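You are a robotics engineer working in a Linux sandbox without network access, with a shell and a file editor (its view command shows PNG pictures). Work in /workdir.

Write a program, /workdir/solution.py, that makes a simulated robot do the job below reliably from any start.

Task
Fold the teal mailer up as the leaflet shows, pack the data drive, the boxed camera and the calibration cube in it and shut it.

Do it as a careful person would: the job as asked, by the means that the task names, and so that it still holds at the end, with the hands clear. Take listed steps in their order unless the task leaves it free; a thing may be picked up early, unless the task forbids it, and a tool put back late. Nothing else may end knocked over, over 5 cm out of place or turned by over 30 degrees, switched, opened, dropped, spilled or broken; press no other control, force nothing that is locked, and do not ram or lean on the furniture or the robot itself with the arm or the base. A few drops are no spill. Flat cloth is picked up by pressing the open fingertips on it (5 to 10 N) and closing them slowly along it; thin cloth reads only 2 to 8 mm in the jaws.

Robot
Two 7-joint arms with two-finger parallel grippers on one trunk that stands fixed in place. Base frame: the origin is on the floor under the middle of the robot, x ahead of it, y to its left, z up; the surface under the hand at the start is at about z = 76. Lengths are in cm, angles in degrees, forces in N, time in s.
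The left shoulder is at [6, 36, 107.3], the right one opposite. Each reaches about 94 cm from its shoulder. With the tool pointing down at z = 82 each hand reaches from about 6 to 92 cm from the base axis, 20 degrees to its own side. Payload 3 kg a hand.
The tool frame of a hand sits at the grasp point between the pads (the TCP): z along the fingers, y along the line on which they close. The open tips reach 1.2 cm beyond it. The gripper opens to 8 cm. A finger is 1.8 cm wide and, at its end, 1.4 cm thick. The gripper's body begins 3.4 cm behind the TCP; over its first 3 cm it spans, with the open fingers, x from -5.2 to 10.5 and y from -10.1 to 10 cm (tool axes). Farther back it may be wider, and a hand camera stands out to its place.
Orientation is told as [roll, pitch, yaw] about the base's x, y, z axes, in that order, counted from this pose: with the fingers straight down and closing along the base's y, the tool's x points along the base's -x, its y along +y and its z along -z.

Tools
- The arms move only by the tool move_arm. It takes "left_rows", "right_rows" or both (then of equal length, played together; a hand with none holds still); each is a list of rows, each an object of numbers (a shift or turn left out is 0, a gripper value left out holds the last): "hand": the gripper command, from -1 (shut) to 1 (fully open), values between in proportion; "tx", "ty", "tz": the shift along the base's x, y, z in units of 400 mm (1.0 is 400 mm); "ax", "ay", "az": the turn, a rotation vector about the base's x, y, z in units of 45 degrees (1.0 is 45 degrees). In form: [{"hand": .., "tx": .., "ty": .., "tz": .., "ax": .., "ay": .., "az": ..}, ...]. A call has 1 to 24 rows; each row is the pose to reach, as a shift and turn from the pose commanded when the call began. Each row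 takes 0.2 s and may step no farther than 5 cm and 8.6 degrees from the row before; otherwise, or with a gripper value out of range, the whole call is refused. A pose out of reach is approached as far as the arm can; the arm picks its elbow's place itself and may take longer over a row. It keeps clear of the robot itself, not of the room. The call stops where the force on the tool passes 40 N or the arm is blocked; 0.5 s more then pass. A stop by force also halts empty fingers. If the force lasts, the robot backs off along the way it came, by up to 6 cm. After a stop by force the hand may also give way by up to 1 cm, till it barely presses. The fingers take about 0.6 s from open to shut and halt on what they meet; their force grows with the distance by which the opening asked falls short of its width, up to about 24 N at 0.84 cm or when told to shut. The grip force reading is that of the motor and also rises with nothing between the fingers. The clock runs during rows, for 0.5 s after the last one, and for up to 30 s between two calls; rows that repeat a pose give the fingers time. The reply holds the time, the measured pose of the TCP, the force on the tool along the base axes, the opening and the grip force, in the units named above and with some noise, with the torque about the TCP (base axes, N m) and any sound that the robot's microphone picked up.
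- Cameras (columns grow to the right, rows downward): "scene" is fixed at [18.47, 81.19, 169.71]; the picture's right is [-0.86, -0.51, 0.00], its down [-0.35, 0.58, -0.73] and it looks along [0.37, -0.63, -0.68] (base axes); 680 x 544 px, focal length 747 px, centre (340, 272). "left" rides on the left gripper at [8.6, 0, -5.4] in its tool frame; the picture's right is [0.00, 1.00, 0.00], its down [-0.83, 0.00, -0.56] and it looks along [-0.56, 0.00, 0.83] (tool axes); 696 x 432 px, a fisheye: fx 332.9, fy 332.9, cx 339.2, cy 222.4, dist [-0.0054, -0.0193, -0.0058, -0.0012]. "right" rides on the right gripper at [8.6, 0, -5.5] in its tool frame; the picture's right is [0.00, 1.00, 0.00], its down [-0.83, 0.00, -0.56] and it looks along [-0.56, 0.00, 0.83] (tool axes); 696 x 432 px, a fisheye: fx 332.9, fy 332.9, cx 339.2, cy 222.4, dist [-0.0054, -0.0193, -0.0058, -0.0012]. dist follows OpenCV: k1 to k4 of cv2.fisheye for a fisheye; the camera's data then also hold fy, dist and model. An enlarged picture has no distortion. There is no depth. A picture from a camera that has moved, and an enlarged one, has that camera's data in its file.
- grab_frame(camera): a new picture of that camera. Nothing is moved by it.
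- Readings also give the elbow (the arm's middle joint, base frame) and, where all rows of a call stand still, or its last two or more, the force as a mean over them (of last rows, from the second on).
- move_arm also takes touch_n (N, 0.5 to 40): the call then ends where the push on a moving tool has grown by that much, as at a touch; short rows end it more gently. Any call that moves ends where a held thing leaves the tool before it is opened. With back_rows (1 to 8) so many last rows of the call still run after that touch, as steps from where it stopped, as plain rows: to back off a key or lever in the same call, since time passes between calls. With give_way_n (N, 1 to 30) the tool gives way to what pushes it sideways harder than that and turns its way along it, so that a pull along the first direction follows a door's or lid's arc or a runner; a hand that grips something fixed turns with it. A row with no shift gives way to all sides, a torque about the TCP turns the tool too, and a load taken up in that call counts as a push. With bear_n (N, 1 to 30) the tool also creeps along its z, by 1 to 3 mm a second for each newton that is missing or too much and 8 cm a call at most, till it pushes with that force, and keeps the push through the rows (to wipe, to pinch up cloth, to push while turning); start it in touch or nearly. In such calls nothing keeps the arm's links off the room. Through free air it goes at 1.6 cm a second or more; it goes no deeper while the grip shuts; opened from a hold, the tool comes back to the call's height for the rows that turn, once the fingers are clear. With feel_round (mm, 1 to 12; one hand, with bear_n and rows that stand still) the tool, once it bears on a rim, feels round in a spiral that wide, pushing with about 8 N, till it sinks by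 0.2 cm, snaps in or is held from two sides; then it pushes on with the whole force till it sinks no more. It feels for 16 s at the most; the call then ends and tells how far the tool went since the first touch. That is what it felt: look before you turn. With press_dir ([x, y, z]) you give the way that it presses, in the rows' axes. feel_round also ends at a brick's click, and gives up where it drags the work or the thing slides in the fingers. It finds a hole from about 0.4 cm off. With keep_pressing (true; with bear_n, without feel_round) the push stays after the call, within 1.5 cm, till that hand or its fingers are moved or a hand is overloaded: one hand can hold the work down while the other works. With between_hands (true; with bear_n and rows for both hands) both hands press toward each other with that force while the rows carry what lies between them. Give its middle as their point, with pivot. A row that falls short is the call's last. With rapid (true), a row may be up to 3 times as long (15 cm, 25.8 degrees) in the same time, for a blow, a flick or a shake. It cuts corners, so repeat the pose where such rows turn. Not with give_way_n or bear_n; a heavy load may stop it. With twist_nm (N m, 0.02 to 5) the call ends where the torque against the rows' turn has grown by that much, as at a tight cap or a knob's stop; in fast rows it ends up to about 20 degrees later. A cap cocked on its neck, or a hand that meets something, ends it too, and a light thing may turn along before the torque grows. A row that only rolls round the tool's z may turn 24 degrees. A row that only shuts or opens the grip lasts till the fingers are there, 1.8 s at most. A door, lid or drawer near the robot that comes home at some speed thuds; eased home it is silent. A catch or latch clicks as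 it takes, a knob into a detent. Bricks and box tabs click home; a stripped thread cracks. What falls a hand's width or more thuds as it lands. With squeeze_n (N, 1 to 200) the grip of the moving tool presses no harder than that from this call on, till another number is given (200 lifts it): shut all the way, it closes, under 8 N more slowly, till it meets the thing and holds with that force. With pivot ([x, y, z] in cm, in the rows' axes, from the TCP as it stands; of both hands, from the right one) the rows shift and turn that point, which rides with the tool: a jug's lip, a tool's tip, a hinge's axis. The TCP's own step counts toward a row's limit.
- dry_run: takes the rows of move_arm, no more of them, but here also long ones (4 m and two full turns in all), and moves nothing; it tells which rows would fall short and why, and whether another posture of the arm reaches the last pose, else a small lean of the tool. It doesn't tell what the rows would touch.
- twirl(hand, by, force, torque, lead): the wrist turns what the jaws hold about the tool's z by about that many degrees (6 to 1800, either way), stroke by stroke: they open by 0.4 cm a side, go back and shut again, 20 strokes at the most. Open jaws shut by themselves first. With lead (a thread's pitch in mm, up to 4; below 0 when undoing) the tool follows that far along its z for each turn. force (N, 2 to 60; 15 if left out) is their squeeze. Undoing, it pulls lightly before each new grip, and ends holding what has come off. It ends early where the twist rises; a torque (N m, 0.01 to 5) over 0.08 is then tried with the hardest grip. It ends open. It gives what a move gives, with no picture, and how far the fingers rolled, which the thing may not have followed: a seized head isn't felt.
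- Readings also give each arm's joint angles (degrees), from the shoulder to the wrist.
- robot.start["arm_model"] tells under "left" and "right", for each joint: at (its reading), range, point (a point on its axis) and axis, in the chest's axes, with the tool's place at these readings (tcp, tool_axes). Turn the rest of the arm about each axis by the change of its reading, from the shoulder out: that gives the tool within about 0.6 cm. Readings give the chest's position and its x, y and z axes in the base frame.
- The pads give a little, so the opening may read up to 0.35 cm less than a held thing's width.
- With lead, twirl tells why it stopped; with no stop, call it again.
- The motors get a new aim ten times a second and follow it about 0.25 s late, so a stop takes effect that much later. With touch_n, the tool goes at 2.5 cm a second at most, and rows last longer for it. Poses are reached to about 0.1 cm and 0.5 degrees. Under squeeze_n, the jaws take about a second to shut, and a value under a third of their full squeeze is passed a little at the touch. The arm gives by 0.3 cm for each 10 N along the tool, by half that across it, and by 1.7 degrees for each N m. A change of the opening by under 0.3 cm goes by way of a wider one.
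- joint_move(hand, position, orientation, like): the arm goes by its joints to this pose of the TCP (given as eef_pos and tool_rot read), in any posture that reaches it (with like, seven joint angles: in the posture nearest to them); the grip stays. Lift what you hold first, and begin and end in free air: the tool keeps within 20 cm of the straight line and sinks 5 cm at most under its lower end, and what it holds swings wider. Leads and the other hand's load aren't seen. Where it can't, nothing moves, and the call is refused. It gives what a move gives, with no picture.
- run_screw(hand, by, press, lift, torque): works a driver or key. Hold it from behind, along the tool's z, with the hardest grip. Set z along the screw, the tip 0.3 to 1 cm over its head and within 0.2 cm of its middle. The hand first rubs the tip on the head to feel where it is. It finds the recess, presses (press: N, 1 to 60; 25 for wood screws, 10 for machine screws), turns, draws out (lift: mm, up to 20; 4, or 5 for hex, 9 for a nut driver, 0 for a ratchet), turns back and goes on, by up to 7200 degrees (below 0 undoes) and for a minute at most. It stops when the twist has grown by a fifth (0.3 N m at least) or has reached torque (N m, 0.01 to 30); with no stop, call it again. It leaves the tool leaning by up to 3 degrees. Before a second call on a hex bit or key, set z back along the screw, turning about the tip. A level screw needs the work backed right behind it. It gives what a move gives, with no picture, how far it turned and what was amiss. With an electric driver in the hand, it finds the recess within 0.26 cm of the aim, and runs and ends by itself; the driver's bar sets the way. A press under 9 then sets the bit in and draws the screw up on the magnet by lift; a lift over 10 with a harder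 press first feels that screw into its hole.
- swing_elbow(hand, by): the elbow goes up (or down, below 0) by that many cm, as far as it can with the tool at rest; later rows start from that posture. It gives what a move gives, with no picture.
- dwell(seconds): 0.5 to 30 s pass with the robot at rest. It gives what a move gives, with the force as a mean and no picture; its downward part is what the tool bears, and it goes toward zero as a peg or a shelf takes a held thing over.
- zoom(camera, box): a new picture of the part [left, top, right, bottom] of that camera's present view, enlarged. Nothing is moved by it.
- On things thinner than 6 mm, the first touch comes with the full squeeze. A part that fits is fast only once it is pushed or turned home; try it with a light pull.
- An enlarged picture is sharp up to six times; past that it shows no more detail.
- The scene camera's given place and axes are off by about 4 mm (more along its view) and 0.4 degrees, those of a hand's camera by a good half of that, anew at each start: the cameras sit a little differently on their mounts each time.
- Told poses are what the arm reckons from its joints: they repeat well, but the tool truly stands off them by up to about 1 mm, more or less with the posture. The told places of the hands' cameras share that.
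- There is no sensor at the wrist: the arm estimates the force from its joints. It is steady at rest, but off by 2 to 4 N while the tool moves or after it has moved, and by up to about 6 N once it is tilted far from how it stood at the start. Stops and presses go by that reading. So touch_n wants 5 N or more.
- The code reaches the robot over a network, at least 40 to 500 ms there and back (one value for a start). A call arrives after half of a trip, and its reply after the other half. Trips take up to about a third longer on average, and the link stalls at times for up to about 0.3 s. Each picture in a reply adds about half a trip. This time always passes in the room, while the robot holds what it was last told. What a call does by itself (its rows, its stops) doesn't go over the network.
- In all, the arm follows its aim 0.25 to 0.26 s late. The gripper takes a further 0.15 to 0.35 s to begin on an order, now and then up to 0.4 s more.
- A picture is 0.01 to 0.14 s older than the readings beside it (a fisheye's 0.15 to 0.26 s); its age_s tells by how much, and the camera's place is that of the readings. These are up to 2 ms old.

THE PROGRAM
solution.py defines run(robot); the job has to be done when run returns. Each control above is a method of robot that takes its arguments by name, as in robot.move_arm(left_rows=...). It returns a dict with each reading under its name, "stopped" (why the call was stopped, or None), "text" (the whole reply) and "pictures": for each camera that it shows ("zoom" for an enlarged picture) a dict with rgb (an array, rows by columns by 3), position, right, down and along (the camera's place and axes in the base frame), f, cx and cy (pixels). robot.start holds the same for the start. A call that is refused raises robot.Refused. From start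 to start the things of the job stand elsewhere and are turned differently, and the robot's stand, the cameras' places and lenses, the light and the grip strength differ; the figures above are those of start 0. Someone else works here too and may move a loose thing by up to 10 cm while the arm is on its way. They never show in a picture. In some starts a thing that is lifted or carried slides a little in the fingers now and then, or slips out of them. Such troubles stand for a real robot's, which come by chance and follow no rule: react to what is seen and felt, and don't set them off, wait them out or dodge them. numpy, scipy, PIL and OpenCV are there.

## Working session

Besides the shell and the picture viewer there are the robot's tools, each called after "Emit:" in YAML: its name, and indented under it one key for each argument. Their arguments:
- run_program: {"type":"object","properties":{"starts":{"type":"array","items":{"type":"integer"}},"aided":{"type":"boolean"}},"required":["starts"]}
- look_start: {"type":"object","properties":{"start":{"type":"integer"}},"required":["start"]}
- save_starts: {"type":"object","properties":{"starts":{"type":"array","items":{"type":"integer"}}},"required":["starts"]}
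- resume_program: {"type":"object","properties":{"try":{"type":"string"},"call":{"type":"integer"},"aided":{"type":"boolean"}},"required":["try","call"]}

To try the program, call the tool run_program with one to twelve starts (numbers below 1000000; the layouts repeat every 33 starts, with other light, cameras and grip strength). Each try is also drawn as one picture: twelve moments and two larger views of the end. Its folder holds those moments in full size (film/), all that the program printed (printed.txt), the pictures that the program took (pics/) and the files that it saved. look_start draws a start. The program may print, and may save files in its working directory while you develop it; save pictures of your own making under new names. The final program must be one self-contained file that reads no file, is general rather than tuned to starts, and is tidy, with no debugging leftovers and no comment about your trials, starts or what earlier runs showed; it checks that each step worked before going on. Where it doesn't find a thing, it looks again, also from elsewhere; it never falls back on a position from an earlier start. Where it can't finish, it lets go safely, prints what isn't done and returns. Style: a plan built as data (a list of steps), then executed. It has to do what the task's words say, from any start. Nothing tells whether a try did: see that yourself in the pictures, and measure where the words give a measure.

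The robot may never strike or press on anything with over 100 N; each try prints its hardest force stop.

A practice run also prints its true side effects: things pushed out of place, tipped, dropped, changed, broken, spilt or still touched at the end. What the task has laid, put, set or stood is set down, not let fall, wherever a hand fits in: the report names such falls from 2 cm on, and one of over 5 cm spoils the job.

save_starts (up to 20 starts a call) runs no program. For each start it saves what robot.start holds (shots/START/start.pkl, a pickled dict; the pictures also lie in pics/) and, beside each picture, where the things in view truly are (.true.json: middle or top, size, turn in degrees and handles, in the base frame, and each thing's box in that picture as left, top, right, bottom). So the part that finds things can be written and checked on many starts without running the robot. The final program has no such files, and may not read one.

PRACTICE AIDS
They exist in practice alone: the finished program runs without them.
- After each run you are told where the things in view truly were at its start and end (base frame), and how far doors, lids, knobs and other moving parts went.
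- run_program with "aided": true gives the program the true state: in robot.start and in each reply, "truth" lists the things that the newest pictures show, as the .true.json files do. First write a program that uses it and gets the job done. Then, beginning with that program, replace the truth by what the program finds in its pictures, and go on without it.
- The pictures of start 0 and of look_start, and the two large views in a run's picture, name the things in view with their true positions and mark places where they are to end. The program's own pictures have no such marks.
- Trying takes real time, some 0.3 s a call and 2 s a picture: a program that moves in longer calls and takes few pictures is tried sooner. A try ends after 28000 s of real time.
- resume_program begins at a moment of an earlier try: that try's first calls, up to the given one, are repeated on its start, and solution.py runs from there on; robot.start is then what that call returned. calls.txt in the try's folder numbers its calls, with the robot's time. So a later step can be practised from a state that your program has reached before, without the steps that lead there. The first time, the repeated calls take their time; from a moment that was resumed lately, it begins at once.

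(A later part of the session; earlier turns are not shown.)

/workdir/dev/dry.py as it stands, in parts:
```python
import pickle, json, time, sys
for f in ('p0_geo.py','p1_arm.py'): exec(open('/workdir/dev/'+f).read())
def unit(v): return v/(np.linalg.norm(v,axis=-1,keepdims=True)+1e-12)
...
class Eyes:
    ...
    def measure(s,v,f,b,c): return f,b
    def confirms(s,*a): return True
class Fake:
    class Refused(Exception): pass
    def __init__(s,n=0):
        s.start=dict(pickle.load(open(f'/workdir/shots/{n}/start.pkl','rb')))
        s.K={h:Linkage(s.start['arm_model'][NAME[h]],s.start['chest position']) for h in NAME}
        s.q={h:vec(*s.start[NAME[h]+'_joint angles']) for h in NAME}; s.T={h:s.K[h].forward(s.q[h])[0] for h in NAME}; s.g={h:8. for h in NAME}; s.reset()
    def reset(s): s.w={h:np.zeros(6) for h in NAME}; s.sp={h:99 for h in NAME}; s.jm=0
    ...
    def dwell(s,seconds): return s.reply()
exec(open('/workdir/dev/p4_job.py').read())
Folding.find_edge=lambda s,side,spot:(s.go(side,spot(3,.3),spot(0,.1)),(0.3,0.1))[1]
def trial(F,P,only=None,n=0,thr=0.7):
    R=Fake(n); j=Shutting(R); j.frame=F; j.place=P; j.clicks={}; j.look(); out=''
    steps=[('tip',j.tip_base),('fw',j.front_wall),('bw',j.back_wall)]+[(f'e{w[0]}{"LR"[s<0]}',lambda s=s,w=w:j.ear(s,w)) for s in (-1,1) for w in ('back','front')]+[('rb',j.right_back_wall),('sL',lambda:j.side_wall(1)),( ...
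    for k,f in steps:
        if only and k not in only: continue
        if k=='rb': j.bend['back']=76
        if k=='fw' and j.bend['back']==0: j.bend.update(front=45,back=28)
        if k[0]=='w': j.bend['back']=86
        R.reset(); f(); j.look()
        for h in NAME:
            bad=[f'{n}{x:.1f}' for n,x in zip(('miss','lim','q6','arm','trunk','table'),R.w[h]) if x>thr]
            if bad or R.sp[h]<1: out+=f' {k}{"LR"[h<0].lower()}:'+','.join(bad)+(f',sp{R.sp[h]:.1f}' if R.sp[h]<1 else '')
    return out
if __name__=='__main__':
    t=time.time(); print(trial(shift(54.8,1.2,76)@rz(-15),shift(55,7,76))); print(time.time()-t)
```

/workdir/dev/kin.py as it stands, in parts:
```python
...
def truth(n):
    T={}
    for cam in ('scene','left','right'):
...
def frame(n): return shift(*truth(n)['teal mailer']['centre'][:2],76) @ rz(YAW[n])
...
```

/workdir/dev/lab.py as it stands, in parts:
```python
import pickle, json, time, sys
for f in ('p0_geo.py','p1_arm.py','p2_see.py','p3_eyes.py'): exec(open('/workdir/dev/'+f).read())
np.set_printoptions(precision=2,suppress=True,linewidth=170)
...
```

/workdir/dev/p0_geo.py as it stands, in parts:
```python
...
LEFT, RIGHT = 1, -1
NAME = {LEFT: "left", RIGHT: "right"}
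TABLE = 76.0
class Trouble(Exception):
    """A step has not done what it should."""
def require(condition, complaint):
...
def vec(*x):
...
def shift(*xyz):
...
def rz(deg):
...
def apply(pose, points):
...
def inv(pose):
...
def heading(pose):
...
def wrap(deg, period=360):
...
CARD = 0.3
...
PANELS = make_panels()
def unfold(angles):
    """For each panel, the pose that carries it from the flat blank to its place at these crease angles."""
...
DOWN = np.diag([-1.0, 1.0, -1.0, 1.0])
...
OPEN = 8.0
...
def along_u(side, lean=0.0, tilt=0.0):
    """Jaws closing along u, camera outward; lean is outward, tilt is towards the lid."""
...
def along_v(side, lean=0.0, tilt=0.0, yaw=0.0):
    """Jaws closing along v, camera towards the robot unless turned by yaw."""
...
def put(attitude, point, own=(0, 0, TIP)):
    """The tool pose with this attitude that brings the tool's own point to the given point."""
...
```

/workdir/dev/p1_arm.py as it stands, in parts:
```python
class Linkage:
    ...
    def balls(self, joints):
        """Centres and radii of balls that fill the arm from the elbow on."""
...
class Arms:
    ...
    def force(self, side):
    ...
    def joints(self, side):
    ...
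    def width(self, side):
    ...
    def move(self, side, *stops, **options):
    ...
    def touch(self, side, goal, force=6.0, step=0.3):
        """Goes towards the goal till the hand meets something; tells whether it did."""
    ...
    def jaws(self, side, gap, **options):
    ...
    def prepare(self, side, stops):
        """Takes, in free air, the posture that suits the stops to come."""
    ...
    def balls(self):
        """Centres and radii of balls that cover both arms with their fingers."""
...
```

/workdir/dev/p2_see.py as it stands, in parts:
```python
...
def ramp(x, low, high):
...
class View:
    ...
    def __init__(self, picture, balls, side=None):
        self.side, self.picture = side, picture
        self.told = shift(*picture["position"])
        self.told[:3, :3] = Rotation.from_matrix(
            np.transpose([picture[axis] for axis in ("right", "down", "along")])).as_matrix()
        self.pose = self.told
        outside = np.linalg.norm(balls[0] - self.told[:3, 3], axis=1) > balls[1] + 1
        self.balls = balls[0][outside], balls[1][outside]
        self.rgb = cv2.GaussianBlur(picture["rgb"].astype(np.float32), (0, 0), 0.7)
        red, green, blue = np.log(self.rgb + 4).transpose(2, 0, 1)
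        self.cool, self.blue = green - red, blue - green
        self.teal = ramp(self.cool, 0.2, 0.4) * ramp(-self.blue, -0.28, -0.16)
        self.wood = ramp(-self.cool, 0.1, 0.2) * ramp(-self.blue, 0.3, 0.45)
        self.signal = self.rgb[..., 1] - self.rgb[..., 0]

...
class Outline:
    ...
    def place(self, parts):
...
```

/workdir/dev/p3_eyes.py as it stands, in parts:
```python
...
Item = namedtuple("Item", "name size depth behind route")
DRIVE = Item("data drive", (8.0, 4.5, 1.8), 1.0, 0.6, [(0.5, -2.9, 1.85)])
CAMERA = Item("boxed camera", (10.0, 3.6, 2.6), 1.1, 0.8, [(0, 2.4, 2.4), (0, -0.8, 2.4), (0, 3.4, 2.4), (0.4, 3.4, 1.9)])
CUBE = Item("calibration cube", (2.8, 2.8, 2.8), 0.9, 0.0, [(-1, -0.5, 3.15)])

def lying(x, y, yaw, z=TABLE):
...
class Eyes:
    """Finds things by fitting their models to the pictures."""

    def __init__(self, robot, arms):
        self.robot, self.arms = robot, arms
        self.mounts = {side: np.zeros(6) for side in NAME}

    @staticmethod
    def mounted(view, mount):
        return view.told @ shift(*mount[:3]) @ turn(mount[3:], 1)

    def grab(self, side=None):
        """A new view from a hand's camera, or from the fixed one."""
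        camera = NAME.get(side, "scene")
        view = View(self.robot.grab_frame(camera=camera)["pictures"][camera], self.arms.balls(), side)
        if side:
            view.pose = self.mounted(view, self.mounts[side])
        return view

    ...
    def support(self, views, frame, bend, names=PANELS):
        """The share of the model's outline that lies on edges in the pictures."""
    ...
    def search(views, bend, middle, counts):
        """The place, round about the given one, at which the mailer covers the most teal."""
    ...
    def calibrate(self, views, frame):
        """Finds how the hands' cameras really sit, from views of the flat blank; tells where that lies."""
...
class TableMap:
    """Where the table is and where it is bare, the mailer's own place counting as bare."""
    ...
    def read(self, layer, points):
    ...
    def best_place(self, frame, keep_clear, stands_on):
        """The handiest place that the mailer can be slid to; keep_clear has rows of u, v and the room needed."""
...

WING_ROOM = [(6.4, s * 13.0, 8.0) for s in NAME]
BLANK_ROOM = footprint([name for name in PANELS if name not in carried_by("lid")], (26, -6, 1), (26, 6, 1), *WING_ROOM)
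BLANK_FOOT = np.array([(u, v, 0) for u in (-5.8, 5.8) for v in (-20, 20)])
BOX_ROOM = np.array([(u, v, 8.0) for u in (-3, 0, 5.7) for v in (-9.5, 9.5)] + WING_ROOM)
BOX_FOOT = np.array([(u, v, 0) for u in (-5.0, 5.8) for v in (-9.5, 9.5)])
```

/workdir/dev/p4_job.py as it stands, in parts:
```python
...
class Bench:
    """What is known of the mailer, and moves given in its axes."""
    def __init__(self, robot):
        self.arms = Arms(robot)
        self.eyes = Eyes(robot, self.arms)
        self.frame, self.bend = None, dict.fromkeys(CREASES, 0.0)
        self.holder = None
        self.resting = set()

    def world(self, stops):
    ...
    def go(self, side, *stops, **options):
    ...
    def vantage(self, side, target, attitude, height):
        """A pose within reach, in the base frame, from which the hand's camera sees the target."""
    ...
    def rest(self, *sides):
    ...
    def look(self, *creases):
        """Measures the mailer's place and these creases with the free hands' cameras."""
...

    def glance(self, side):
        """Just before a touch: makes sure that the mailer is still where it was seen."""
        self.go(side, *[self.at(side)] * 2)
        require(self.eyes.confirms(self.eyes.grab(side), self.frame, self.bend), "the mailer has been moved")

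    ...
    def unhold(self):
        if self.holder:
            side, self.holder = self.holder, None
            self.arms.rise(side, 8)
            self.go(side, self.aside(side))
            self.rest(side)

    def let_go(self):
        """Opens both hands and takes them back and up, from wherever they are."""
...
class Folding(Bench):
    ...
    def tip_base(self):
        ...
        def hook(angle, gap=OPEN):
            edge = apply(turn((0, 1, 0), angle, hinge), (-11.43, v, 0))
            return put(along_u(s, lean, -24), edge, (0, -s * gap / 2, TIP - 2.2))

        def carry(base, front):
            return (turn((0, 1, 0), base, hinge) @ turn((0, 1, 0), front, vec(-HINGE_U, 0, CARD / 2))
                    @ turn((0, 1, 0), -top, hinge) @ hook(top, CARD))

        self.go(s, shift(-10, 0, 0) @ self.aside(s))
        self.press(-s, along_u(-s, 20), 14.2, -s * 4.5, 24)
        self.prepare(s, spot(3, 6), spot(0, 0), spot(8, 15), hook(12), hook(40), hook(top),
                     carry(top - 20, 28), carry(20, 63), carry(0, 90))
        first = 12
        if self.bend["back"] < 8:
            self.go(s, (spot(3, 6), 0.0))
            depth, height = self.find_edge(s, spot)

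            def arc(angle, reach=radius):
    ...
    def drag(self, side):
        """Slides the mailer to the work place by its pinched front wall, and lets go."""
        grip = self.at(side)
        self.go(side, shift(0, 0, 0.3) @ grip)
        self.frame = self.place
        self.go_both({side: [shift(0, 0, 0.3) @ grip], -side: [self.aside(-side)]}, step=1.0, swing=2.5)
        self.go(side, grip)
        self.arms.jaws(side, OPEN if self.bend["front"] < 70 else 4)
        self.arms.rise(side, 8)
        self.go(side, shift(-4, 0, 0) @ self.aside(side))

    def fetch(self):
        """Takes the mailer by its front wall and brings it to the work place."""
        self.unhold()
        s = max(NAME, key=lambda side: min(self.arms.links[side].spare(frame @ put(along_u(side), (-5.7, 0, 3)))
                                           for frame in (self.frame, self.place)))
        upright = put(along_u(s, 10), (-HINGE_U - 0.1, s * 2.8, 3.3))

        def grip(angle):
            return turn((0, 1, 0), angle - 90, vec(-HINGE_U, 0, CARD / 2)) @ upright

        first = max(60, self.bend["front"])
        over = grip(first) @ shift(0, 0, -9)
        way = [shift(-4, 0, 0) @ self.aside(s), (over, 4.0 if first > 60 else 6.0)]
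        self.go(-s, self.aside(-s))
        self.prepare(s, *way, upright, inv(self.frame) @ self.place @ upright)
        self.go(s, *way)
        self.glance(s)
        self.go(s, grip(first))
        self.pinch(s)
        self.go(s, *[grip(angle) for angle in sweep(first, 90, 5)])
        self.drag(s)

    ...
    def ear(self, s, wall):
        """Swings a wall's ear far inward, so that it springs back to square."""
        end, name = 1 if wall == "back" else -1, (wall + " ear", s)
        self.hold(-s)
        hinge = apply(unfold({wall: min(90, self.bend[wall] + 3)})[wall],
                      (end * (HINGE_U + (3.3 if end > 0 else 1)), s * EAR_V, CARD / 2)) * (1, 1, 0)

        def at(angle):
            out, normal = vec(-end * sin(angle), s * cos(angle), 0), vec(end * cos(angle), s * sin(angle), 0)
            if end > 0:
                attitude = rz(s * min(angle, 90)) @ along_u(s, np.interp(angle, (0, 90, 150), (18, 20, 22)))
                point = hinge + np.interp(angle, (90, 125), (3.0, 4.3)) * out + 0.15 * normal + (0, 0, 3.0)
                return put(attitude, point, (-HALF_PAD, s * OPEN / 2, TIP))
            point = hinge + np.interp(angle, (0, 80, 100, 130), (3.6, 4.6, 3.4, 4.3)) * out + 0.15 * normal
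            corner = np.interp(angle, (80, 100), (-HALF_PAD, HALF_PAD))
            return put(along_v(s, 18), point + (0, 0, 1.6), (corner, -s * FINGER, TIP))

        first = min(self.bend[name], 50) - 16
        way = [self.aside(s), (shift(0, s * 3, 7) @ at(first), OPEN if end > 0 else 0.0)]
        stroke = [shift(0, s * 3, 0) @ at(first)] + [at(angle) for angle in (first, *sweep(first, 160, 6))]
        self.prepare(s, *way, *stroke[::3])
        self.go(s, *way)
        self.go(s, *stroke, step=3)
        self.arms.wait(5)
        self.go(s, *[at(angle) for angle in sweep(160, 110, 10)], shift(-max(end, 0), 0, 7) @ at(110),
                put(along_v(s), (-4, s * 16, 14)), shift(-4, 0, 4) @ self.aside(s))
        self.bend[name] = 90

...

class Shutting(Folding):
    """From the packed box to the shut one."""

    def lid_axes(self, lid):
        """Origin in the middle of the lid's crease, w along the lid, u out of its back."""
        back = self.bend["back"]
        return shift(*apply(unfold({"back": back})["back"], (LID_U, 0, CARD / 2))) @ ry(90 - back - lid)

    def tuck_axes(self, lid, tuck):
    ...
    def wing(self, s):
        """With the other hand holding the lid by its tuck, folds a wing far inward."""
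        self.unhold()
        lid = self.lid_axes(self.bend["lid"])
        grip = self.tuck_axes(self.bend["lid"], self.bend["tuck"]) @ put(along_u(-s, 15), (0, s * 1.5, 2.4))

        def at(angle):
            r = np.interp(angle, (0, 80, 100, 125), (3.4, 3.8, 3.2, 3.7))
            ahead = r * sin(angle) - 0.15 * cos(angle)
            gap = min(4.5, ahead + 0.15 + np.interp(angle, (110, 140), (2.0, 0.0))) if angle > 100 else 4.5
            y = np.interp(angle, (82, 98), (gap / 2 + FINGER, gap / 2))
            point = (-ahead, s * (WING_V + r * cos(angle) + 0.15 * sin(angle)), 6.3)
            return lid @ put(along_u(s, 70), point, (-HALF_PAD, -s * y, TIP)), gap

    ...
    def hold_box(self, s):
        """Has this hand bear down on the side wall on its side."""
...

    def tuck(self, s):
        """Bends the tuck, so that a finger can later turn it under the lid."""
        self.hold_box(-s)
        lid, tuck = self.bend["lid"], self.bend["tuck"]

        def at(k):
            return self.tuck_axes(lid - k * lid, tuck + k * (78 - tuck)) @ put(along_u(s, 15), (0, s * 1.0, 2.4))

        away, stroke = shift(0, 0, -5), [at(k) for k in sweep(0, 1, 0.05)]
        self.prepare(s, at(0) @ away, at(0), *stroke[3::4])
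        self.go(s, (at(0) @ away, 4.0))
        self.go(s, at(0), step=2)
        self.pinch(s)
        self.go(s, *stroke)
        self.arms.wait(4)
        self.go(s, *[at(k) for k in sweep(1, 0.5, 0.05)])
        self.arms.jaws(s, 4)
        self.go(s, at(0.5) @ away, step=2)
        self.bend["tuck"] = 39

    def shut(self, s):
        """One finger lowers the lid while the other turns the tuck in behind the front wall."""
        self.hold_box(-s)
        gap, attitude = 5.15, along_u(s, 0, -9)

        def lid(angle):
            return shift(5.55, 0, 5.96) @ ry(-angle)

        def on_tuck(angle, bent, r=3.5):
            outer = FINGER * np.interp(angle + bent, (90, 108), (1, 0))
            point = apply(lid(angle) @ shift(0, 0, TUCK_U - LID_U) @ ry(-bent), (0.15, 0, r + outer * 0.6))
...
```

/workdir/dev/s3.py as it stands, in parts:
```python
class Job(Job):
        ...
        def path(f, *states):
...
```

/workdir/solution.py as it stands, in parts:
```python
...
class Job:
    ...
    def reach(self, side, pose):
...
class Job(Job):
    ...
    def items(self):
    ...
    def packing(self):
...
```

View /tmp/m.png

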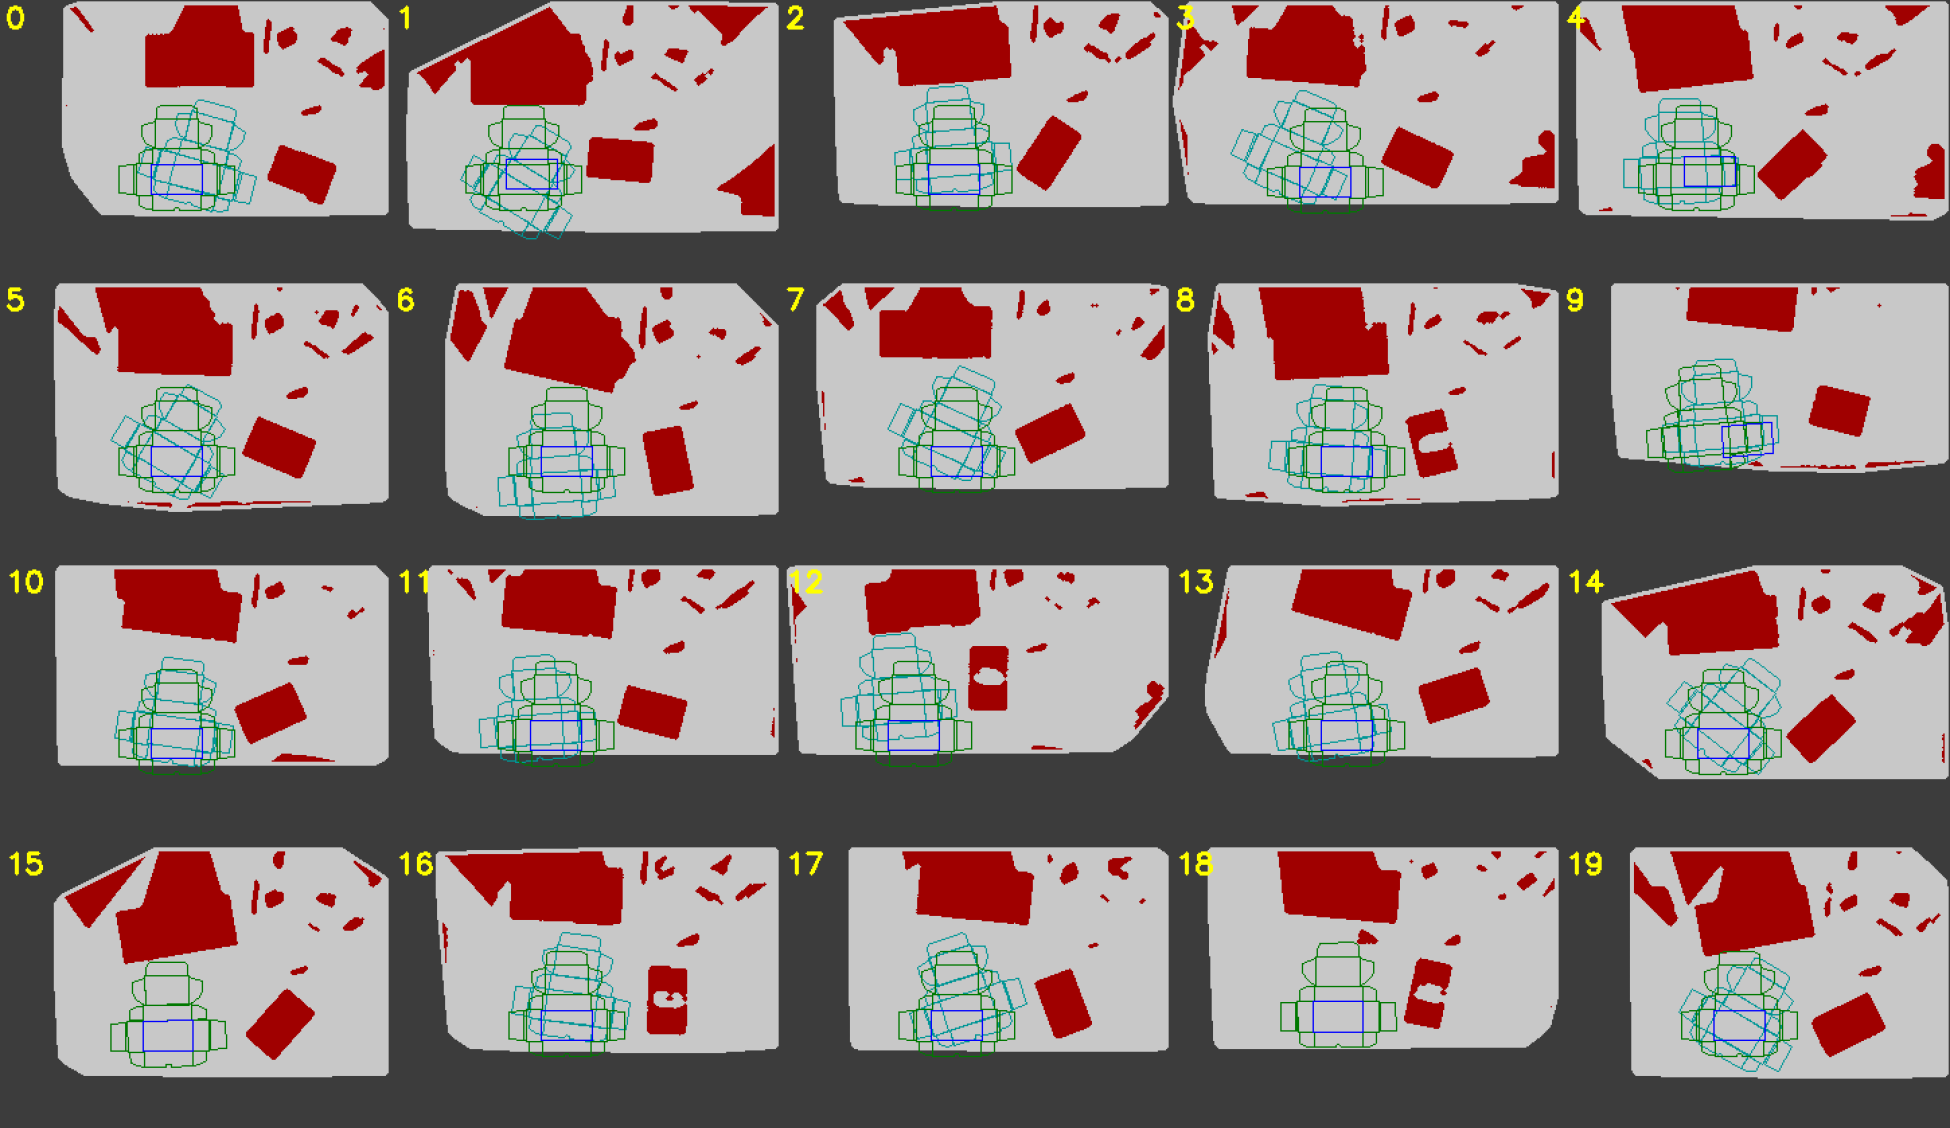

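```bash
cd /workdir/dev; df -h /workdir | tail -1; python - <<'E'
s=open('p2_see.py').read()
s=s.replace("self.wood = ramp(-self.cool, 0.1, 0.2) * ramp(-self.blue, 0.3, 0.45)","self.wood = ramp(-self.cool, 0.1, 0.2) * ramp(self.cool, -0.58, -0.5) * ramp(-self.blue, 0.3, 0.45)")
open('p2_see.py','w').write(s)
s=open('p3_eyes.py').read()
s=s.replace("s * 13.0, 8.0)","s * 13.0, 7.0)").replace("(u, v, 8.0) for","(u, v, 7.0) for")
open('p3_eyes.py','w').write(s)
s=open('p4_job.py').read()
s=s.replace("shift(-4, 0, 0) @ self.aside","self.aside").replace("shift(-4, 0, 4) @ self.aside","self.aside")
s=s.replace("        self.go(s, shift(-10, 0, 0) @ self.aside(s))\n","        self.place = self.map.best_place(self.frame, BLANK_ROOM, BLANK_FOOT)\n")
s=s.replace('''    @staticmethod
    def aside(side):
        return put(along_u(side, 10), (-2, side * 27, 22))
''','''    def aside(self, side):
        pose = put(along_u(side, 10), (-2, side * 27, 22))
        return shift(max(0, 48 - (self.frame @ pose)[0, 3]), 0, 0) @ pose
''')
s=s.replace('''        self.holder = None
        self.resting = set()
''','''        self.map = self.place = self.holder = None
        self.resting, self.clicks, self.things = set(), dict.fromkeys(NAME, 0), {}
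''')
s=s.replace('''    def glance(self, side):''','''    def survey(self):
        """Finds the blank, calibrates the hands' cameras on it and maps the table."""
        everywhere = (57, 14, 0), (9, 11, 17)
        self.frame = self.eyes.search([self.eyes.grab(side) for side in (LEFT, RIGHT, None)], {}, *everywhere)
        views = []
        for side in NAME:
            front = self.vantage(side, apply(self.frame, (6, 0, 0)), rz(heading(self.frame) / 2) @ DOWN, 44)
            self.go(-side, self.aside(-side))
            self.go(side, *[(inv(self.frame) @ front, OPEN)] * 3)
            views.append(self.eyes.grab(side))
            self.rest(side)
        self.rest(*NAME)
        views += [self.eyes.grab(side) for side in NAME]
        self.frame = self.eyes.calibrate(views, self.eyes.search(views, {}, *everywhere))
        require(min(self.eyes.support([view], self.frame, {}) for view in views) > 0.7, "the blank was not found")
        self.map = TableMap(views, self.frame)

    def glance(self, side):''')
s=s.replace('''class Shutting(Folding):''','''class Packing(Folding):
    """From the tray into the box."""

    def find(self, item):
        """Looks for an item where it was last seen, and then from other places."""
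        near = [self.things[item][:3, 3]] if item in self.things else []
        for x, y in [point[:2] for point in near] + [(60, -24), (72, -12), (50, -30), (52, 4)]:
            self.resting.discard(RIGHT)
            self.arms.move(RIGHT, *[(self.vantage(RIGHT, vec(x, y, TABLE), DOWN, 36), OPEN)] * 3)
            pose = self.eyes.find(self.eyes.grab(RIGHT), item)
            if pose is not None:
                self.things[item] = pose
                return pose
        raise Trouble("the %s was not found" % item.name)

    def way_to_grip(self, item, pose):
        """The turn of the item's axes and the tilt of the tool with which both it and its place are in reach."""
        def cost(choice):
            grip = self.grip_on(item, choice[1])
            ends = pose @ rz(choice[0]) @ grip, self.frame @ shift(*item.route[-1]) @ grip
            spare = min(self.arms.links[RIGHT].spare(end) for end in ends)
            return 40 * max(0, 1.5 - spare) + 5 * choice[1] + abs(wrap(heading(pose) + choice[0] - 10))

        return min(((spin, tilt) for spin in range(0, 360, 90 if item is CUBE else 180) for tilt in (0, 6, 12, 18)),
                   key=cost)

    @staticmethod
    def grip_on(item, tilt):
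        """The tool's pose in the axes of the item, whose origin is the middle of its underside."""
        return put(along_v(RIGHT, 0, -tilt), (-item.behind, 0, item.size[2] - item.depth))

    def pick(self, item):
        """Grips the item; tells the tool's pose in the item's axes, and the tool's tilt."""
        arms, pose = self.arms, self.find(item)
        for attempt in range(4):
            spin, tilt = self.way_to_grip(item, pose)
            grip = self.grip_on(item, tilt)
            over = shift(0, 0, 9) @ pose @ rz(spin) @ grip
            if attempt == 0:
                arms.move(RIGHT, shift(0, 0, 14) @ over)
                arms.prepare(RIGHT, [over, shift(0, 0, -9) @ over, self.frame @ shift(-3, -17, 7) @ grip,
                                     self.frame @ shift(0, 0, 7) @ grip, self.frame @ shift(0, 0, 0) @ grip])
            arms.move(RIGHT, *[(over, OPEN)] * 3)
            last, pose = pose @ rz(spin), self.eyes.find(self.eyes.grab(RIGHT), item)
            require(pose is not None, "the %s is no longer where it was" % item.name)
            pose = self.things[item] = pose @ rz(round(wrap(heading(last) - heading(pose)) / 90) * 90)
            if np.linalg.norm((pose - last)[:3, 3]) < 1.5:
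                break
        goal = pose @ grip
        arms.move(RIGHT, (shift(0, 0, 3.2) @ goal, item.size[1] + 1.6))
        require(not arms.touch(RIGHT, goal, 9, 0.5), "a finger met something beside the " + item.name)
        require(abs(arms.jaws(RIGHT, 0) - item.size[1]) < 0.45, "the jaws did not close on the " + item.name)
        return grip, tilt

    def pack(self, item):
        self.unhold()
        self.go(LEFT, self.aside(LEFT))
        grip, tilt = self.pick(item)
        attitude, picked = along_v(RIGHT, 0, -tilt), self.at(RIGHT)
        under = item.size[2] - item.depth

        def at(u, v, w):
            return put(attitude, (u - item.behind, v, w))

        route = [at(u, v, w + (tilt / 30 if w < 2.2 else 0)) for u, v, w in item.route]
        u, v, _ = item.route[0]
        low, high = 4.1 + under, 7.1 + under
        self.go(RIGHT, shift(0, 0, 2) @ picked, shift(0, 0, 3.7) @ picked, step=2)
        self.go(RIGHT, at(-3, -17, low), at(-3, -14, high), at(-2, v, high), at(u, v, high), step=3)
        self.go(RIGHT, *route, step=1)
        self.arms.jaws(RIGHT, item.size[1] + 0.6)
        u, v, _ = item.route[-1]
        self.go(RIGHT, at(u, v, 8), at(-3, v, 10), step=2)
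        self.things[item] = self.frame @ shift(u, v, CARD)
        self.go(RIGHT, at(-8, -4, 24))

    def packed(self, item):
        """Whether the item lies flat in the box, clear of the way of the wings and the tuck."""
        return self.eyes.packed(self, item)


class Shutting(Packing):''')
s=s.replace('''        grip = self.tuck_axes(self.bend["lid"], self.bend["tuck"]) @ put(along_u(-s, 15), (0, s * 1.5, 2.4))
''','''        for v in (1.5, -2, -5):
            grip = self.tuck_axes(self.bend["lid"], self.bend["tuck"]) @ put(along_u(-s, 15), (0, s * v, 2.4))
            if self.arms.links[-s].spare(self.frame @ grip) > 2:
                break
''')
s=s.replace('''    def tuck(self, s):
        """Bends the tuck, so that a finger can later turn it under the lid."""
        self.hold_box(-s)
''','''    def closer(self):
        """The hand that shuts the lid."""
        if self.holder:
            return -self.holder
        return RIGHT if self.arms.links[RIGHT].spare(self.frame @ put(along_u(RIGHT), (5, 0, 24))) > 2.5 else LEFT

    def tuck(self):
        """Bends the tuck, so that a finger can later turn it under the lid."""
        s = self.closer()
        self.hold_box(-s)
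''')
s=s.replace('''    def shut(self, s):
        """One finger lowers the lid while the other turns the tuck in behind the front wall."""
''','''    def shut(self):
        """One finger lowers the lid while the other turns the tuck in behind the front wall."""
        s = self.closer()
''')
s=s.replace('''    def fetch(self):
        """Takes the mailer by its front wall and brings it to the work place."""
        self.unhold()
''','''    def astray(self):
        off = inv(self.place) @ self.frame
        return np.linalg.norm(off[:2, 3]) > 3.5 or abs(heading(off)) > 7

    def make_room(self):
        self.place = self.map.best_place(self.frame, BOX_ROOM, BOX_FOOT)
        if self.astray():
            self.fetch()

    def fetch(self):
        """Takes the mailer by its front wall and brings it to the work place."""
        self.unhold()
''')
open('p4_job.py','w').write(s)
E
cat > p5_plan.py <<'E'


# ---------------------------------------------------------------- the plan

Step = namedtuple("Step", "text act creases done")
TRIES = 4


def make_plan(job):
    def bent(name, least, most=180):
        return lambda: least <= job.bend[name] <= most

    def do(action, *arguments):
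        return lambda: action(*arguments)

    walls = ["front", "back"]
    plan = [
        Step("find the blank", job.survey, None, lambda: job.map is not None),
        Step("break the creases of the front and back walls", job.tip_base, walls, bent("front", 20)),
        Step("stand the front wall up", job.front_wall, ["front"], bent("front", 80)),
        Step("stand the back wall up", job.back_wall, ["back"], bent("back", 78)),
    ]
    plan += [Step("fold the %s %s ear in" % (NAME[s], wall), do(job.ear, s, wall), [wall, (wall + " ear", s)],
                  bent((wall + " ear", s), 78)) for s in (RIGHT, LEFT) for wall in ("back", "front")]
    plan += [Step("bring the back wall upright", job.right_back_wall, ["back"], bent("back", 82))]
    plan += [Step("fold the %s side wall over and lock it" % NAME[s], do(job.side_wall, s), ["front"],
                  lambda s=s: job.clicks[s] >= 2) for s in (LEFT, RIGHT)]
    plan += [Step("set the box handy for packing", job.make_room, [], lambda: job.handy())]
    plan += [Step("pack the " + item.name, do(job.pack, item), [], do(job.packed, item)) for item in (DRIVE, CAMERA, CUBE)]
    plan += [Step("fold the %s wing in" % NAME[s], do(job.wing, s), [("wing", s)], bent(("wing", s), 84))
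             for s in (LEFT, RIGHT)]
    plan += [Step("bend the tuck", job.tuck, ["tuck"], bent("tuck", 28)),
             Step("shut the lid with the tuck inside", job.shut, ["lid", "tuck"], bent("lid", 86))]
    return plan


def carry_out(job, step, refused):
    """Does a step, and does it again from a new look till its check holds."""
    for _ in range(TRIES):
        if step.done():
            return True
        try:
            if job.place is not None and job.bend["front"] > 20 and job.astray():
                job.fetch()
            else:
                step.act()
        except (Trouble, refused) as trouble:
            print("%s: %s" % (step.text, trouble))
            job.let_go()
        if step.creases is not None:
            job.look(*step.creases)
    return step.done()


def run(robot):
    job = Job(robot)
    plan = make_plan(job)
    for number, step in enumerate(plan):
        try:
            if carry_out(job, step, robot.Refused):
                continue
        except (Trouble, robot.Refused) as trouble:
            print("%s: %s" % (step.text, trouble))
        job.let_go()
        print("Not done: " + "; ".join(left.text for left in plan[number:]))
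        return
    print("The mailer is folded, packed and shut.")
E
python - <<'E'
s=open('/workdir/dev/p4_job.py').read()
s=s.replace('''    def make_room(self):
        self.place = self.map.best_place(self.frame, BOX_ROOM, BOX_FOOT)
        if self.astray():
            self.fetch()
''','''    def handy(self):
        """Whether the folded box stands at the best place for packing."""
        self.place = self.map.best_place(self.frame, BOX_ROOM, BOX_FOOT)
        return not self.astray()
''').replace("class Shutting(Packing):","class Job(Packing):")
open('/workdir/dev/p4_job.py','w').write(s)
s=open('/workdir/dev/p5_plan.py').read()
s=s.replace("job.make_room, [], lambda: job.handy())","job.fetch, [], job.handy)")
open('/workdir/dev/p5_plan.py','w').write(s)
E
cat > aid2.py <<'E'


# DEV SHIM
import pickle, builtins, traceback
np.set_printoptions(precision=2, suppress=True, linewidth=190)
LOG = open('log.txt', 'w')
def log(*a): builtins.print(*a, file=LOG, flush=True)
def print(*a):
    log('>>', *a); builtins.print(' '.join(map(str, a))[:230])
TN = {'front': 'front wall', 'back': 'back wall', 'lid': 'lid', 'tuck': 'tuck'}
for _s in (1, -1):
    for _k, _n in (('front ear', 'front ear'), ('back ear', 'back ear'), ('wing', 'lid wing'), ('outer', 'outer wall'), ('top', 'wall top'), ('inner', 'inner wall')):
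        TN[_k, _s] = NAME[_s] + ' ' + _n
SHORT = {k: (k[0].upper() if isinstance(k, str) else 'LR'[k[1] < 0] + ''.join(w[0] for w in k[0].split())) for k in TN}
SHORT['lid'] = 'Lid'
PIV = {'front ear': -8.62, 'back ear': 8.62, 'wing': 16.78}
class Aid:
    def __init__(s): s.T = {}; s.ang = {}; s.seen = {}; s.frame = np.eye(4); s.n = 0; s.data = []; s.snaps = []; s.job = None; s.step = ''
    def take(s, r):
        if 'truth' not in r: return
        s.seen = {t['name']: t for t in r['truth']}; s.T.update(s.seen)
        for k, n in TN.items():
            for t in r['truth']:
                if t['name'] == 'teal mailer ' + n or (k == 'tuck' and 'tuck' in t['name']): s.ang[k] = t.get('now', 0); s.seen[k] = t
        s.fit()
    def fit(s):
        if 'teal mailer' not in s.seen: return s.frame
        m = s.T['teal mailer']; P = unfold(s.ang); a = []; b = []
        for k, (par, pt, ax, _) in PANELS.items():
            if k in s.seen and (par == 'base' or par in s.seen and abs(s.ang.get(par, 0)) < 0.3 and abs(P[par][2, 2] - 1) < 1e-4 and s.seen[k]['pivot'][2] < 76.5):
                a.append((PIV.get(k[0], pt[0]), pt[1])); b.append(s.seen[k]['pivot'][:2])
        yaw = m['yaw'] + 90; c = vec(*m['centre'][:2])
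        if len(a) >= 2 and not m.get('tilt'):
            a = np.array(a); b = np.array(b); da = a - a.mean(0); db = b - b.mean(0)
            yaw = math.degrees(math.atan2((da[:, 0] * db[:, 1] - da[:, 1] * db[:, 0]).sum(), (da * db).sum()))
            c = np.mean(b, 0) - rz(yaw)[:2, :2] @ np.mean(a, 0)
        s.frame = shift(*c, 76.0) @ rz(yaw)
        return s.frame
    def angles(s, ang=None):
        ang = s.ang if ang is None else ang
        return ' '.join(f"{SHORT[k]}{'=' if k in s.seen or ang is not s.ang else '?'}{ang[k]:.0f}" for k in TN if abs(ang.get(k, 0)) > 2.4)
    def item(s, item):
        t = s.T.get(item.name)
        return None if t is None else shift(*t['centre'][:2], t['centre'][2] - item.size[2] / 2) @ rz(t['yaw'])
    def call(s, name, kw, r):
        s.n += name not in ('grab_frame', 'zoom'); s.take(r); j = s.job
        if 'left_eef_pos' not in r or j is None or j.frame is None: return
        j.arms.reading = r; G = j.frame
        fr = [f.name for f in traceback.extract_stack() if f.name in vars(Folding) or f.name in vars(Packing) or f.name in vars(Job) or f.name in ('press', 'look', 'unhold', 'let_go', 'survey')]
        out = f"#{s.n} {r['time']:.0f}s {fr[-1] if fr else ''} {name[:5] if name != 'move_arm' else ''}"
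        for h in NAME:
            if NAME[h] + '_rows' in kw or kw.get('hand') == NAME[h] or j.holder == h:
                out += f" {'LR'[h<0]}{apply(inv(G), j.arms.pose(h)[:3,3]).round(1)} F{(G[:3,:3].T@j.arms.force(h)).round(0)} g{j.arms.width(h):.2f} q6:{j.arms.joints(h)[5]:.0f}"
        d = inv(G) @ s.frame; out += f" | {s.angles()} | d{d[0,3]:.2f},{d[1,3]:.2f},{heading(d):.1f}"
        if s.T.get('teal mailer', {}).get('tilt'): out += f" tilt{s.T['teal mailer']['tilt']}"
        if fr and fr[-1] in ('pack', 'pick'):
            for it in (DRIVE, CAMERA, CUBE):
                if it.name in s.seen and np.linalg.norm((s.item(it) - j.arms.pose(RIGHT))[:3, 3]) < 4.5:
                    out += f" inhand{apply(inv(j.arms.pose(RIGHT)), s.T[it.name]['centre'])} t{s.T[it.name].get('tilt')}"
        if r.get('stopped'): out += ' STOP ' + r['stopped'][:110]
        for l in r['text'].split('\n'):
            if l.startswith('heard') or 'reach' in l: out += ' ' + l[:140]
        log(out.replace('. ', ' ').replace('.]', ']').replace('[ ', '[').replace('  ', ' '))
        s.snaps.append((str(s.n), s.frame, dict(s.ang), {h: (j.arms.pose(h), j.arms.width(h)) for h in NAME}, {k: v for k, v in s.T.items() if 'foot_top_z' in v}))
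    def save(s):
        pickle.dump(s.snaps, open('snaps.pkl', 'wb')); pickle.dump(s.data, open('data.pkl', 'wb'))
AID = Aid()
class Spy:
    def __init__(s, robot): s.r = robot; s.start = robot.start; s.Refused = robot.Refused; AID.take(robot.start)
    def __getattr__(s, name):
        def f(**kw):
            r = getattr(s.r, name)(**kw); AID.call(name, kw, r); return r
        return f
RealEyes = Eyes
class Eyes(RealEyes):
    def grab(s, side=None):
        v = RealEyes.grab(s, side); j = AID.job
        fr = [f.name for f in traceback.extract_stack()][-3:-1]
        v.record = dict(n=AID.n, step=AID.step, by=fr, side=side, camera={k: x for k, x in v.picture.items() if k != 'rgb'}, balls=s.arms.balls(), mount=s.mounts.get(side), frame=AID.frame, ang=dict(AID.ang),
                        seen=[k for k in AID.seen], things={k: t for k, t in AID.T.items() if 'foot_top_z' in t}, belief=(j.frame, dict(j.bend)), tools={h: s.arms.pose(h) for h in NAME})
        AID.data.append(v.record)
        return v
    if TRUTH:
        def measure(s, views, frame, bend, creases):
            for v in views: v.record.update(frame=AID.frame, ang=dict(AID.ang), creases=creases)
            return AID.frame, {**bend, **AID.ang}
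        def confirms(s, view, frame, bend):
            return np.linalg.norm((AID.frame - frame)[:2, 3]) < 0.5
        def find(s, view, item): return AID.item(item) if item.name in AID.seen else None
        def packed(s, job, item):
            p = AID.item(item)
            return p is not None and (abs(apply(inv(AID.frame), p[:3, 3])) < (4, 7, 1)).all()
real_run, real_carry, real_init = run, carry_out, Bench.__init__
def init(s, robot): real_init(s, robot); AID.job = s
Bench.__init__ = init
def carry_out(job, step, refused):
    AID.step = step.text; log('=====', step.text); ok = real_carry(job, step, refused); AID.save()
    if job.frame is not None:
        d = inv(AID.frame) @ job.frame
        log('----', ok, 'at', AID.frame[:2, 3], round(heading(AID.frame), 1), f'err {d[0,3]:.2f},{d[1,3]:.2f},{heading(d):.1f}', 'true', AID.angles(), '|| est', AID.angles(job.bend), [(it.name[-4:], apply(inv(AID.frame), AID.item(it)[:3, 3]).round(1).tolist(), round(heading(inv(AID.frame) @ AID.item(it)))) for it in (DRIVE, CAMERA, CUBE) if it in job.things and AID.item(it) is not None])
    return ok
def run(robot):
    try: real_run(Spy(robot))
    finally: AID.save()
E
cat > b.sh <<'E'
#!/bin/bash
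# b.sh truth|own|final [extra files]
cd /workdir/dev; m=$1; shift
cat p0_geo.py p1_arm.py p2_see.py p3_eyes.py p4_job.py p5_plan.py > ../solution.py
if [ $m != final ]; then
  if [ $m = truth ]; then echo "TRUTH = True" >> ../solution.py; else echo "TRUTH = False" >> ../solution.py; fi
  cat aid2.py "$@" >> ../solution.py
fi
python -m py_compile ../solution.py
E
sed -i 's/^TRIES = 4/TRIES = 2/' p5_plan.py; ./b.sh truth; python -m pyflakes ../solution.py 2>/dev/null | head; wc -l ../solution.py
```

```text
/dev/vda        252G  1.8G   80G   3% /
1461 ../solution.py
```

Emit:
run_program:
  starts: [2]
  aided: true

```text
start 2: the program crashed; ended at 23 s after 14 calls; force stops 0; side effects: none; picture: runs/059_start2/film.png
truly, at the start (base frame, cm): teal mailer middle [60.1, 10.6, 76.1], turned -85.0 degrees; data drive middle [62.5, -24.7, 77.3], turned -128.0 degrees; teal mailer inside top [60.5, 10.6, 76.3], turned -85.0 degrees; boxed camera middle [68.7, -28.9, 77.7], turned -121.0 degrees; calibration cube middle [56.7, -20.8, 77.8], turned -112.0 degrees; teal mailer front wall middle [51.6, 9.8, 76.1], turned to 0.0 degrees (shut 90.0, open 0.0); teal mailer left outer wall middle [59.0, 22.8, 76.1], turned to -0.0 degrees (shut 90.0, open 0.0); teal mailer left front ear middle [50.7, 21.3, 76.1], turned to -0.0 degrees (shut 90.0, open 0.0); teal mailer left wall top middle [58.8, 26.0, 76.1], turned to 0.0 degrees (shut 90.0, open 0.0); teal mailer back wall middle [68.6, 11.3, 76.1], turned to -0.0 degrees (shut 90.0, open 0.0); post tray middle [62.5, -24.7, 76.6], turned -124.0 degrees; teal mailer left back ear middle [67.5, 22.7, 76.1], turned to 0.0 degrees (shut 90.0, open 0.0); teal mailer left inner wall middle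 [58.5, 29.2, 76.1], turned to 0.0 degrees (shut 90.0, open 0.0); teal mailer right front ear middle [52.7, -1.6, 76.1], turned to -0.0 degrees (shut 90.0, open 0.0); teal mailer right outer wall middle [61.1, -1.6, 76.1], turned to -0.0 degrees (shut 90.0, open 0.0); teal mailer right back ear middle [69.4, -0.2, 76.1], turned to 0.0 degrees (shut 90.0, open 0.0)
truly, at the end (base frame, cm): teal mailer middle [60.1, 10.6, 76.1], turned -85.0 degrees; data drive middle [62.5, -24.7, 77.3], turned -128.0 degrees; teal mailer inside top [60.5, 10.6, 76.3], turned -85.0 degrees; boxed camera middle [68.7, -28.9, 77.7], turned -121.0 degrees; calibration cube middle [56.7, -20.8, 77.8], turned -112.0 degrees; teal mailer right outer wall middle [61.1, -1.6, 76.1], turned to -0.0 degrees (shut 90.0, open 0.0); teal mailer left outer wall middle [59.0, 22.8, 76.1], turned to -0.0 degrees (shut 90.0, open 0.0); teal mailer right wall top middle [61.4, -4.9, 76.1], turned to 0.0 degrees (shut 90.0, open 0.0); teal mailer left wall top middle [58.8, 26.0, 76.1], turned to 0.0 degrees (shut 90.0, open 0.0); teal mailer right back ear middle [69.4, -0.2, 76.1], turned to 0.0 degrees (shut 90.0, open 0.0); teal mailer left back ear middle [67.5, 22.7, 76.1], turned to 0.0 degrees (shut 90.0, open 0.0); teal mailer right inner wall middle [61.6, -8.0, 76.1], turned to 0.0 degrees (shut 90.0, open 0.0); teal mailer left inner wall middle [58.5, 29.2, 76.1], turned to 0.0 degrees (shut 90.0, open 0.0); teal mailer right front ear middle [52.7, -1.6, 76.1], turned to -0.0 degrees (shut 90.0, open 0.0); teal mailer left front ear middle [50.7, 21.3, 76.1], turned to -0.0 degrees (shut 90.0, open 0.0); teal mailer back wall middle [68.6, 11.3, 76.1], turned to -0.0 degrees (shut 90.0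, open 0.0)
truly, parts that move: teal mailer front wall turns from 90 (shut) to 0 (open) degrees: 0 at the start, 0 to 0 on the way, 0 at the end; teal mailer left outer wall turns from 90 (shut) to 0 (open) degrees: -0 at the start, -0 to -0 on the way, -0 at the end; teal mailer left front ear turns from 90 (shut) to 0 (open) degrees: -0 at the start, -0 to -0 on the way, -0 at the end; teal mailer left wall top turns from 90 (shut) to 0 (open) degrees: 0 at the start, 0 to 0 on the way, 0 at the end; teal mailer back wall turns from 90 (shut) to 0 (open) degrees: -0 at the start, -0 to -0 on the way, -0 at the end; teal mailer left back ear turns from 90 (shut) to 0 (open) degrees: 0 at the start, 0 to 0 on the way, 0 at the end; teal mailer left inner wall turns from 90 (shut) to 0 (open) degrees: 0 at the start, 0 to 0 on the way, 0 at the end; teal mailer right front ear turns from 90 (shut) to 0 (open) degrees: -0 at the start, -0 to -0 on the way, -0 at the end
Traceback (most recent call last):
  File "solution.py", line 1460, in run
    try: real_run(Spy(robot))
         ~~~~~~~~^^^^^^^^^^^^
  File "solution.py", line 1349, in run
    if carry_out(job, step, robot.Refused):
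       ~~~~~~~~~^^^^^^^^^^^^^^^^^^^^^^^^^^
  File "solution.py", line 1457, in carry_out
    log('----', ok, 'at', AID.frame[:2, 3], round(heading(AID.frame), 1), f'err {d[0,3]:.2f},{d[1,3]:.2f},{heading(d):.1f}', 'true', AID.angles(), '|| est', AID.angles(job.bend), [(it.name[-4:], apply(inv(AID.frame), AID.item(it)[:3, 3]).round(1).tolist(), round(heading(inv(AID.frame) @ AID.item(it)))) for it in (DRIVE, CAMERA, CUBE) if it in job.things and AID.item(it) is not None])
                                                                                                                                                                                                                                                                                                                                                   ^^^^^^^^^^^^^^^^
TypeError: unhashable type: 'list'
```

```bash
cd /workdir/dev; cat ../runs/059_start2/calls.txt | tail -3; ls ../runs/059_start2/pics | grep png | tr '\n' ' '; cat ../runs/059_start2/log.txt; python - <<'E'
s=open('p3_eyes.py').read()
s=s.replace("[(0.5, -2.9, 1.85)])","((0.5, -2.9, 1.85),))").replace("0.8, [(0, 2.4, 2.4), (0, -0.8, 2.4), (0, 3.4, 2.4), (0.4, 3.4, 1.9)])","0.8,\n              ((0, 2.4, 2.4), (0, -0.8, 2.4), (0, 3.4, 2.4), (0.4, 3.4, 1.9)))").replace("[(-1, -0.5, 3.15)])","((-1, -0.5, 3.15),))")
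open('p3_eyes.py','w').write(s)
s=open('dry.py').read()
s=s.replace("for f in ('p0_geo.py','p1_arm.py'):","for f in ('p0_geo.py','p1_arm.py','p2_see.py','p3_eyes.py'):")
s=s.replace("    def confirms(s,*a): return True\n","    def confirms(s,*a): return True\n    def find(s,v,item): return ITEMS[item.name]\nITEMS={}\nclass Map:\n    def __init__(s,P): s.P=P\n    def best_place(s,*a): return s.P\n")
s=s.replace("j=Shutting(R); j.frame=F; j.place=P; j.clicks={}","j=Job(R); j.frame=F; j.place=P; j.map=Map(P)")
s=s.replace("('wL',","('fe',j.fetch),('pd',lambda:j.pack(DRIVE)),('pc',lambda:j.pack(CAMERA)),('pk',lambda:j.pack(CUBE)),('wL',").replace("lambda:j.tuck(-1)","j.tuck").replace("lambda:j.shut(-1)","j.shut")
s=s.replace("        if k=='rb':","        if k=='fe' and Q is not None: j.place=Q\n        if k=='rb':").replace("thr=0.7)","thr=0.7,Q=None)")
s=s.split("if __name__")[0]
open('dry.py','w').write(s)
E
cat > /tmp/g2.py <<'E'
exec(open('/workdir/dev/dry.py').read())
sys.path.insert(0,'/workdir/dev')
from kin import frame,truth
PL={1:((53,25,0),(55,22,0)),3:((52,17,0),)*2,4:((53,24,0),(56,19,0)),6:((53,9,0),)*2,9:((61,21,4),(61,5,4)),12:((56,25,0),)*2,15:((49,12,1),)*2,17:((53,9,0),)*2,19:((53,8,0),)*2,7:((53,9,0),)*2}
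for n in map(int,sys.argv[1:]):
    T=truth(n if n!=9 else 7)
    for it in (DRIVE,CAMERA,CUBE): t=T[it.name]; ITEMS[it.name]=lying(*t['centre'][:2],t['yaw'],76.4)
    print(n,trial(frame(n),lying(*PL[n][0]),None,n,Q=lying(*PL[n][1])),flush=True)
E
export OMP_NUM_THREADS=1 OPENBLAS_NUM_THREADS=1; python /tmp/g2.py 1 3 4 6 7 > /tmp/a.txt 2>&1 & python /tmp/g2.py 9 12 15 17 19; wait; cat /tmp/a.txt
```

```text
12 22.2 s move_arm
13 22.4 s grab_frame
14 22.8 s grab_frame
000_left.png 000_right.png 000_scene.png 001_left.png 002_right.png 003_scene.png 007_left.png 012_right.png 016_left.png 017_right.png ===== find the blank
#1 5s survey R[-2 -27.2 23.2] F[-0 -1 -1] g8.01 q6:50 | | d0.07,-0.04,-0.2
#2 7s survey L[-3.2 0.4 38.6] F[1 0 -0] g8.01 q6:72 | | d0.06,-0.04,-0.2
#3 10s survey L[3 11.6 37.8] F[0 -0 -2] g8.01 q6:69 | | d0.07,-0.04,-0.2
#4 12s survey L[-2 27.3 23.1] F[1 1 -1] g8.01 q6:49 | | d0.08,-0.04,-0.1
#5 16s survey R[-3.1 0.4 38.6] F[-1 2 -1] g8.01 q6:82 | | d0.06,-0.05,-0.2
#6 20s survey R[ 3.1 -11.5 37.8] F[-0 0 0] g8.01 q6:74 | | d0.07,-0.05,-0.1
#7 22s survey L[3 11.5 37.9] F[-0 1 -1] g8.01 q6:69 | | d0.07,-0.06,-0.1
9 
12  tipr:,sp0.4 tul:miss3.6,lim1.0,q60.8,trunk1.2
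15 
17  pkr:miss7.7
19 
1  tul:miss8.5,lim1.0,q60.9,trunk1.5
3  tipr:arm0.8 pdr:miss1.7
4  tul:miss8.6,lim1.0,q61.0,trunk1.6
6  tipl:lim0.8 ebRr:miss18.2 pcr:lim1.0
7  ebRr:miss18.6
```

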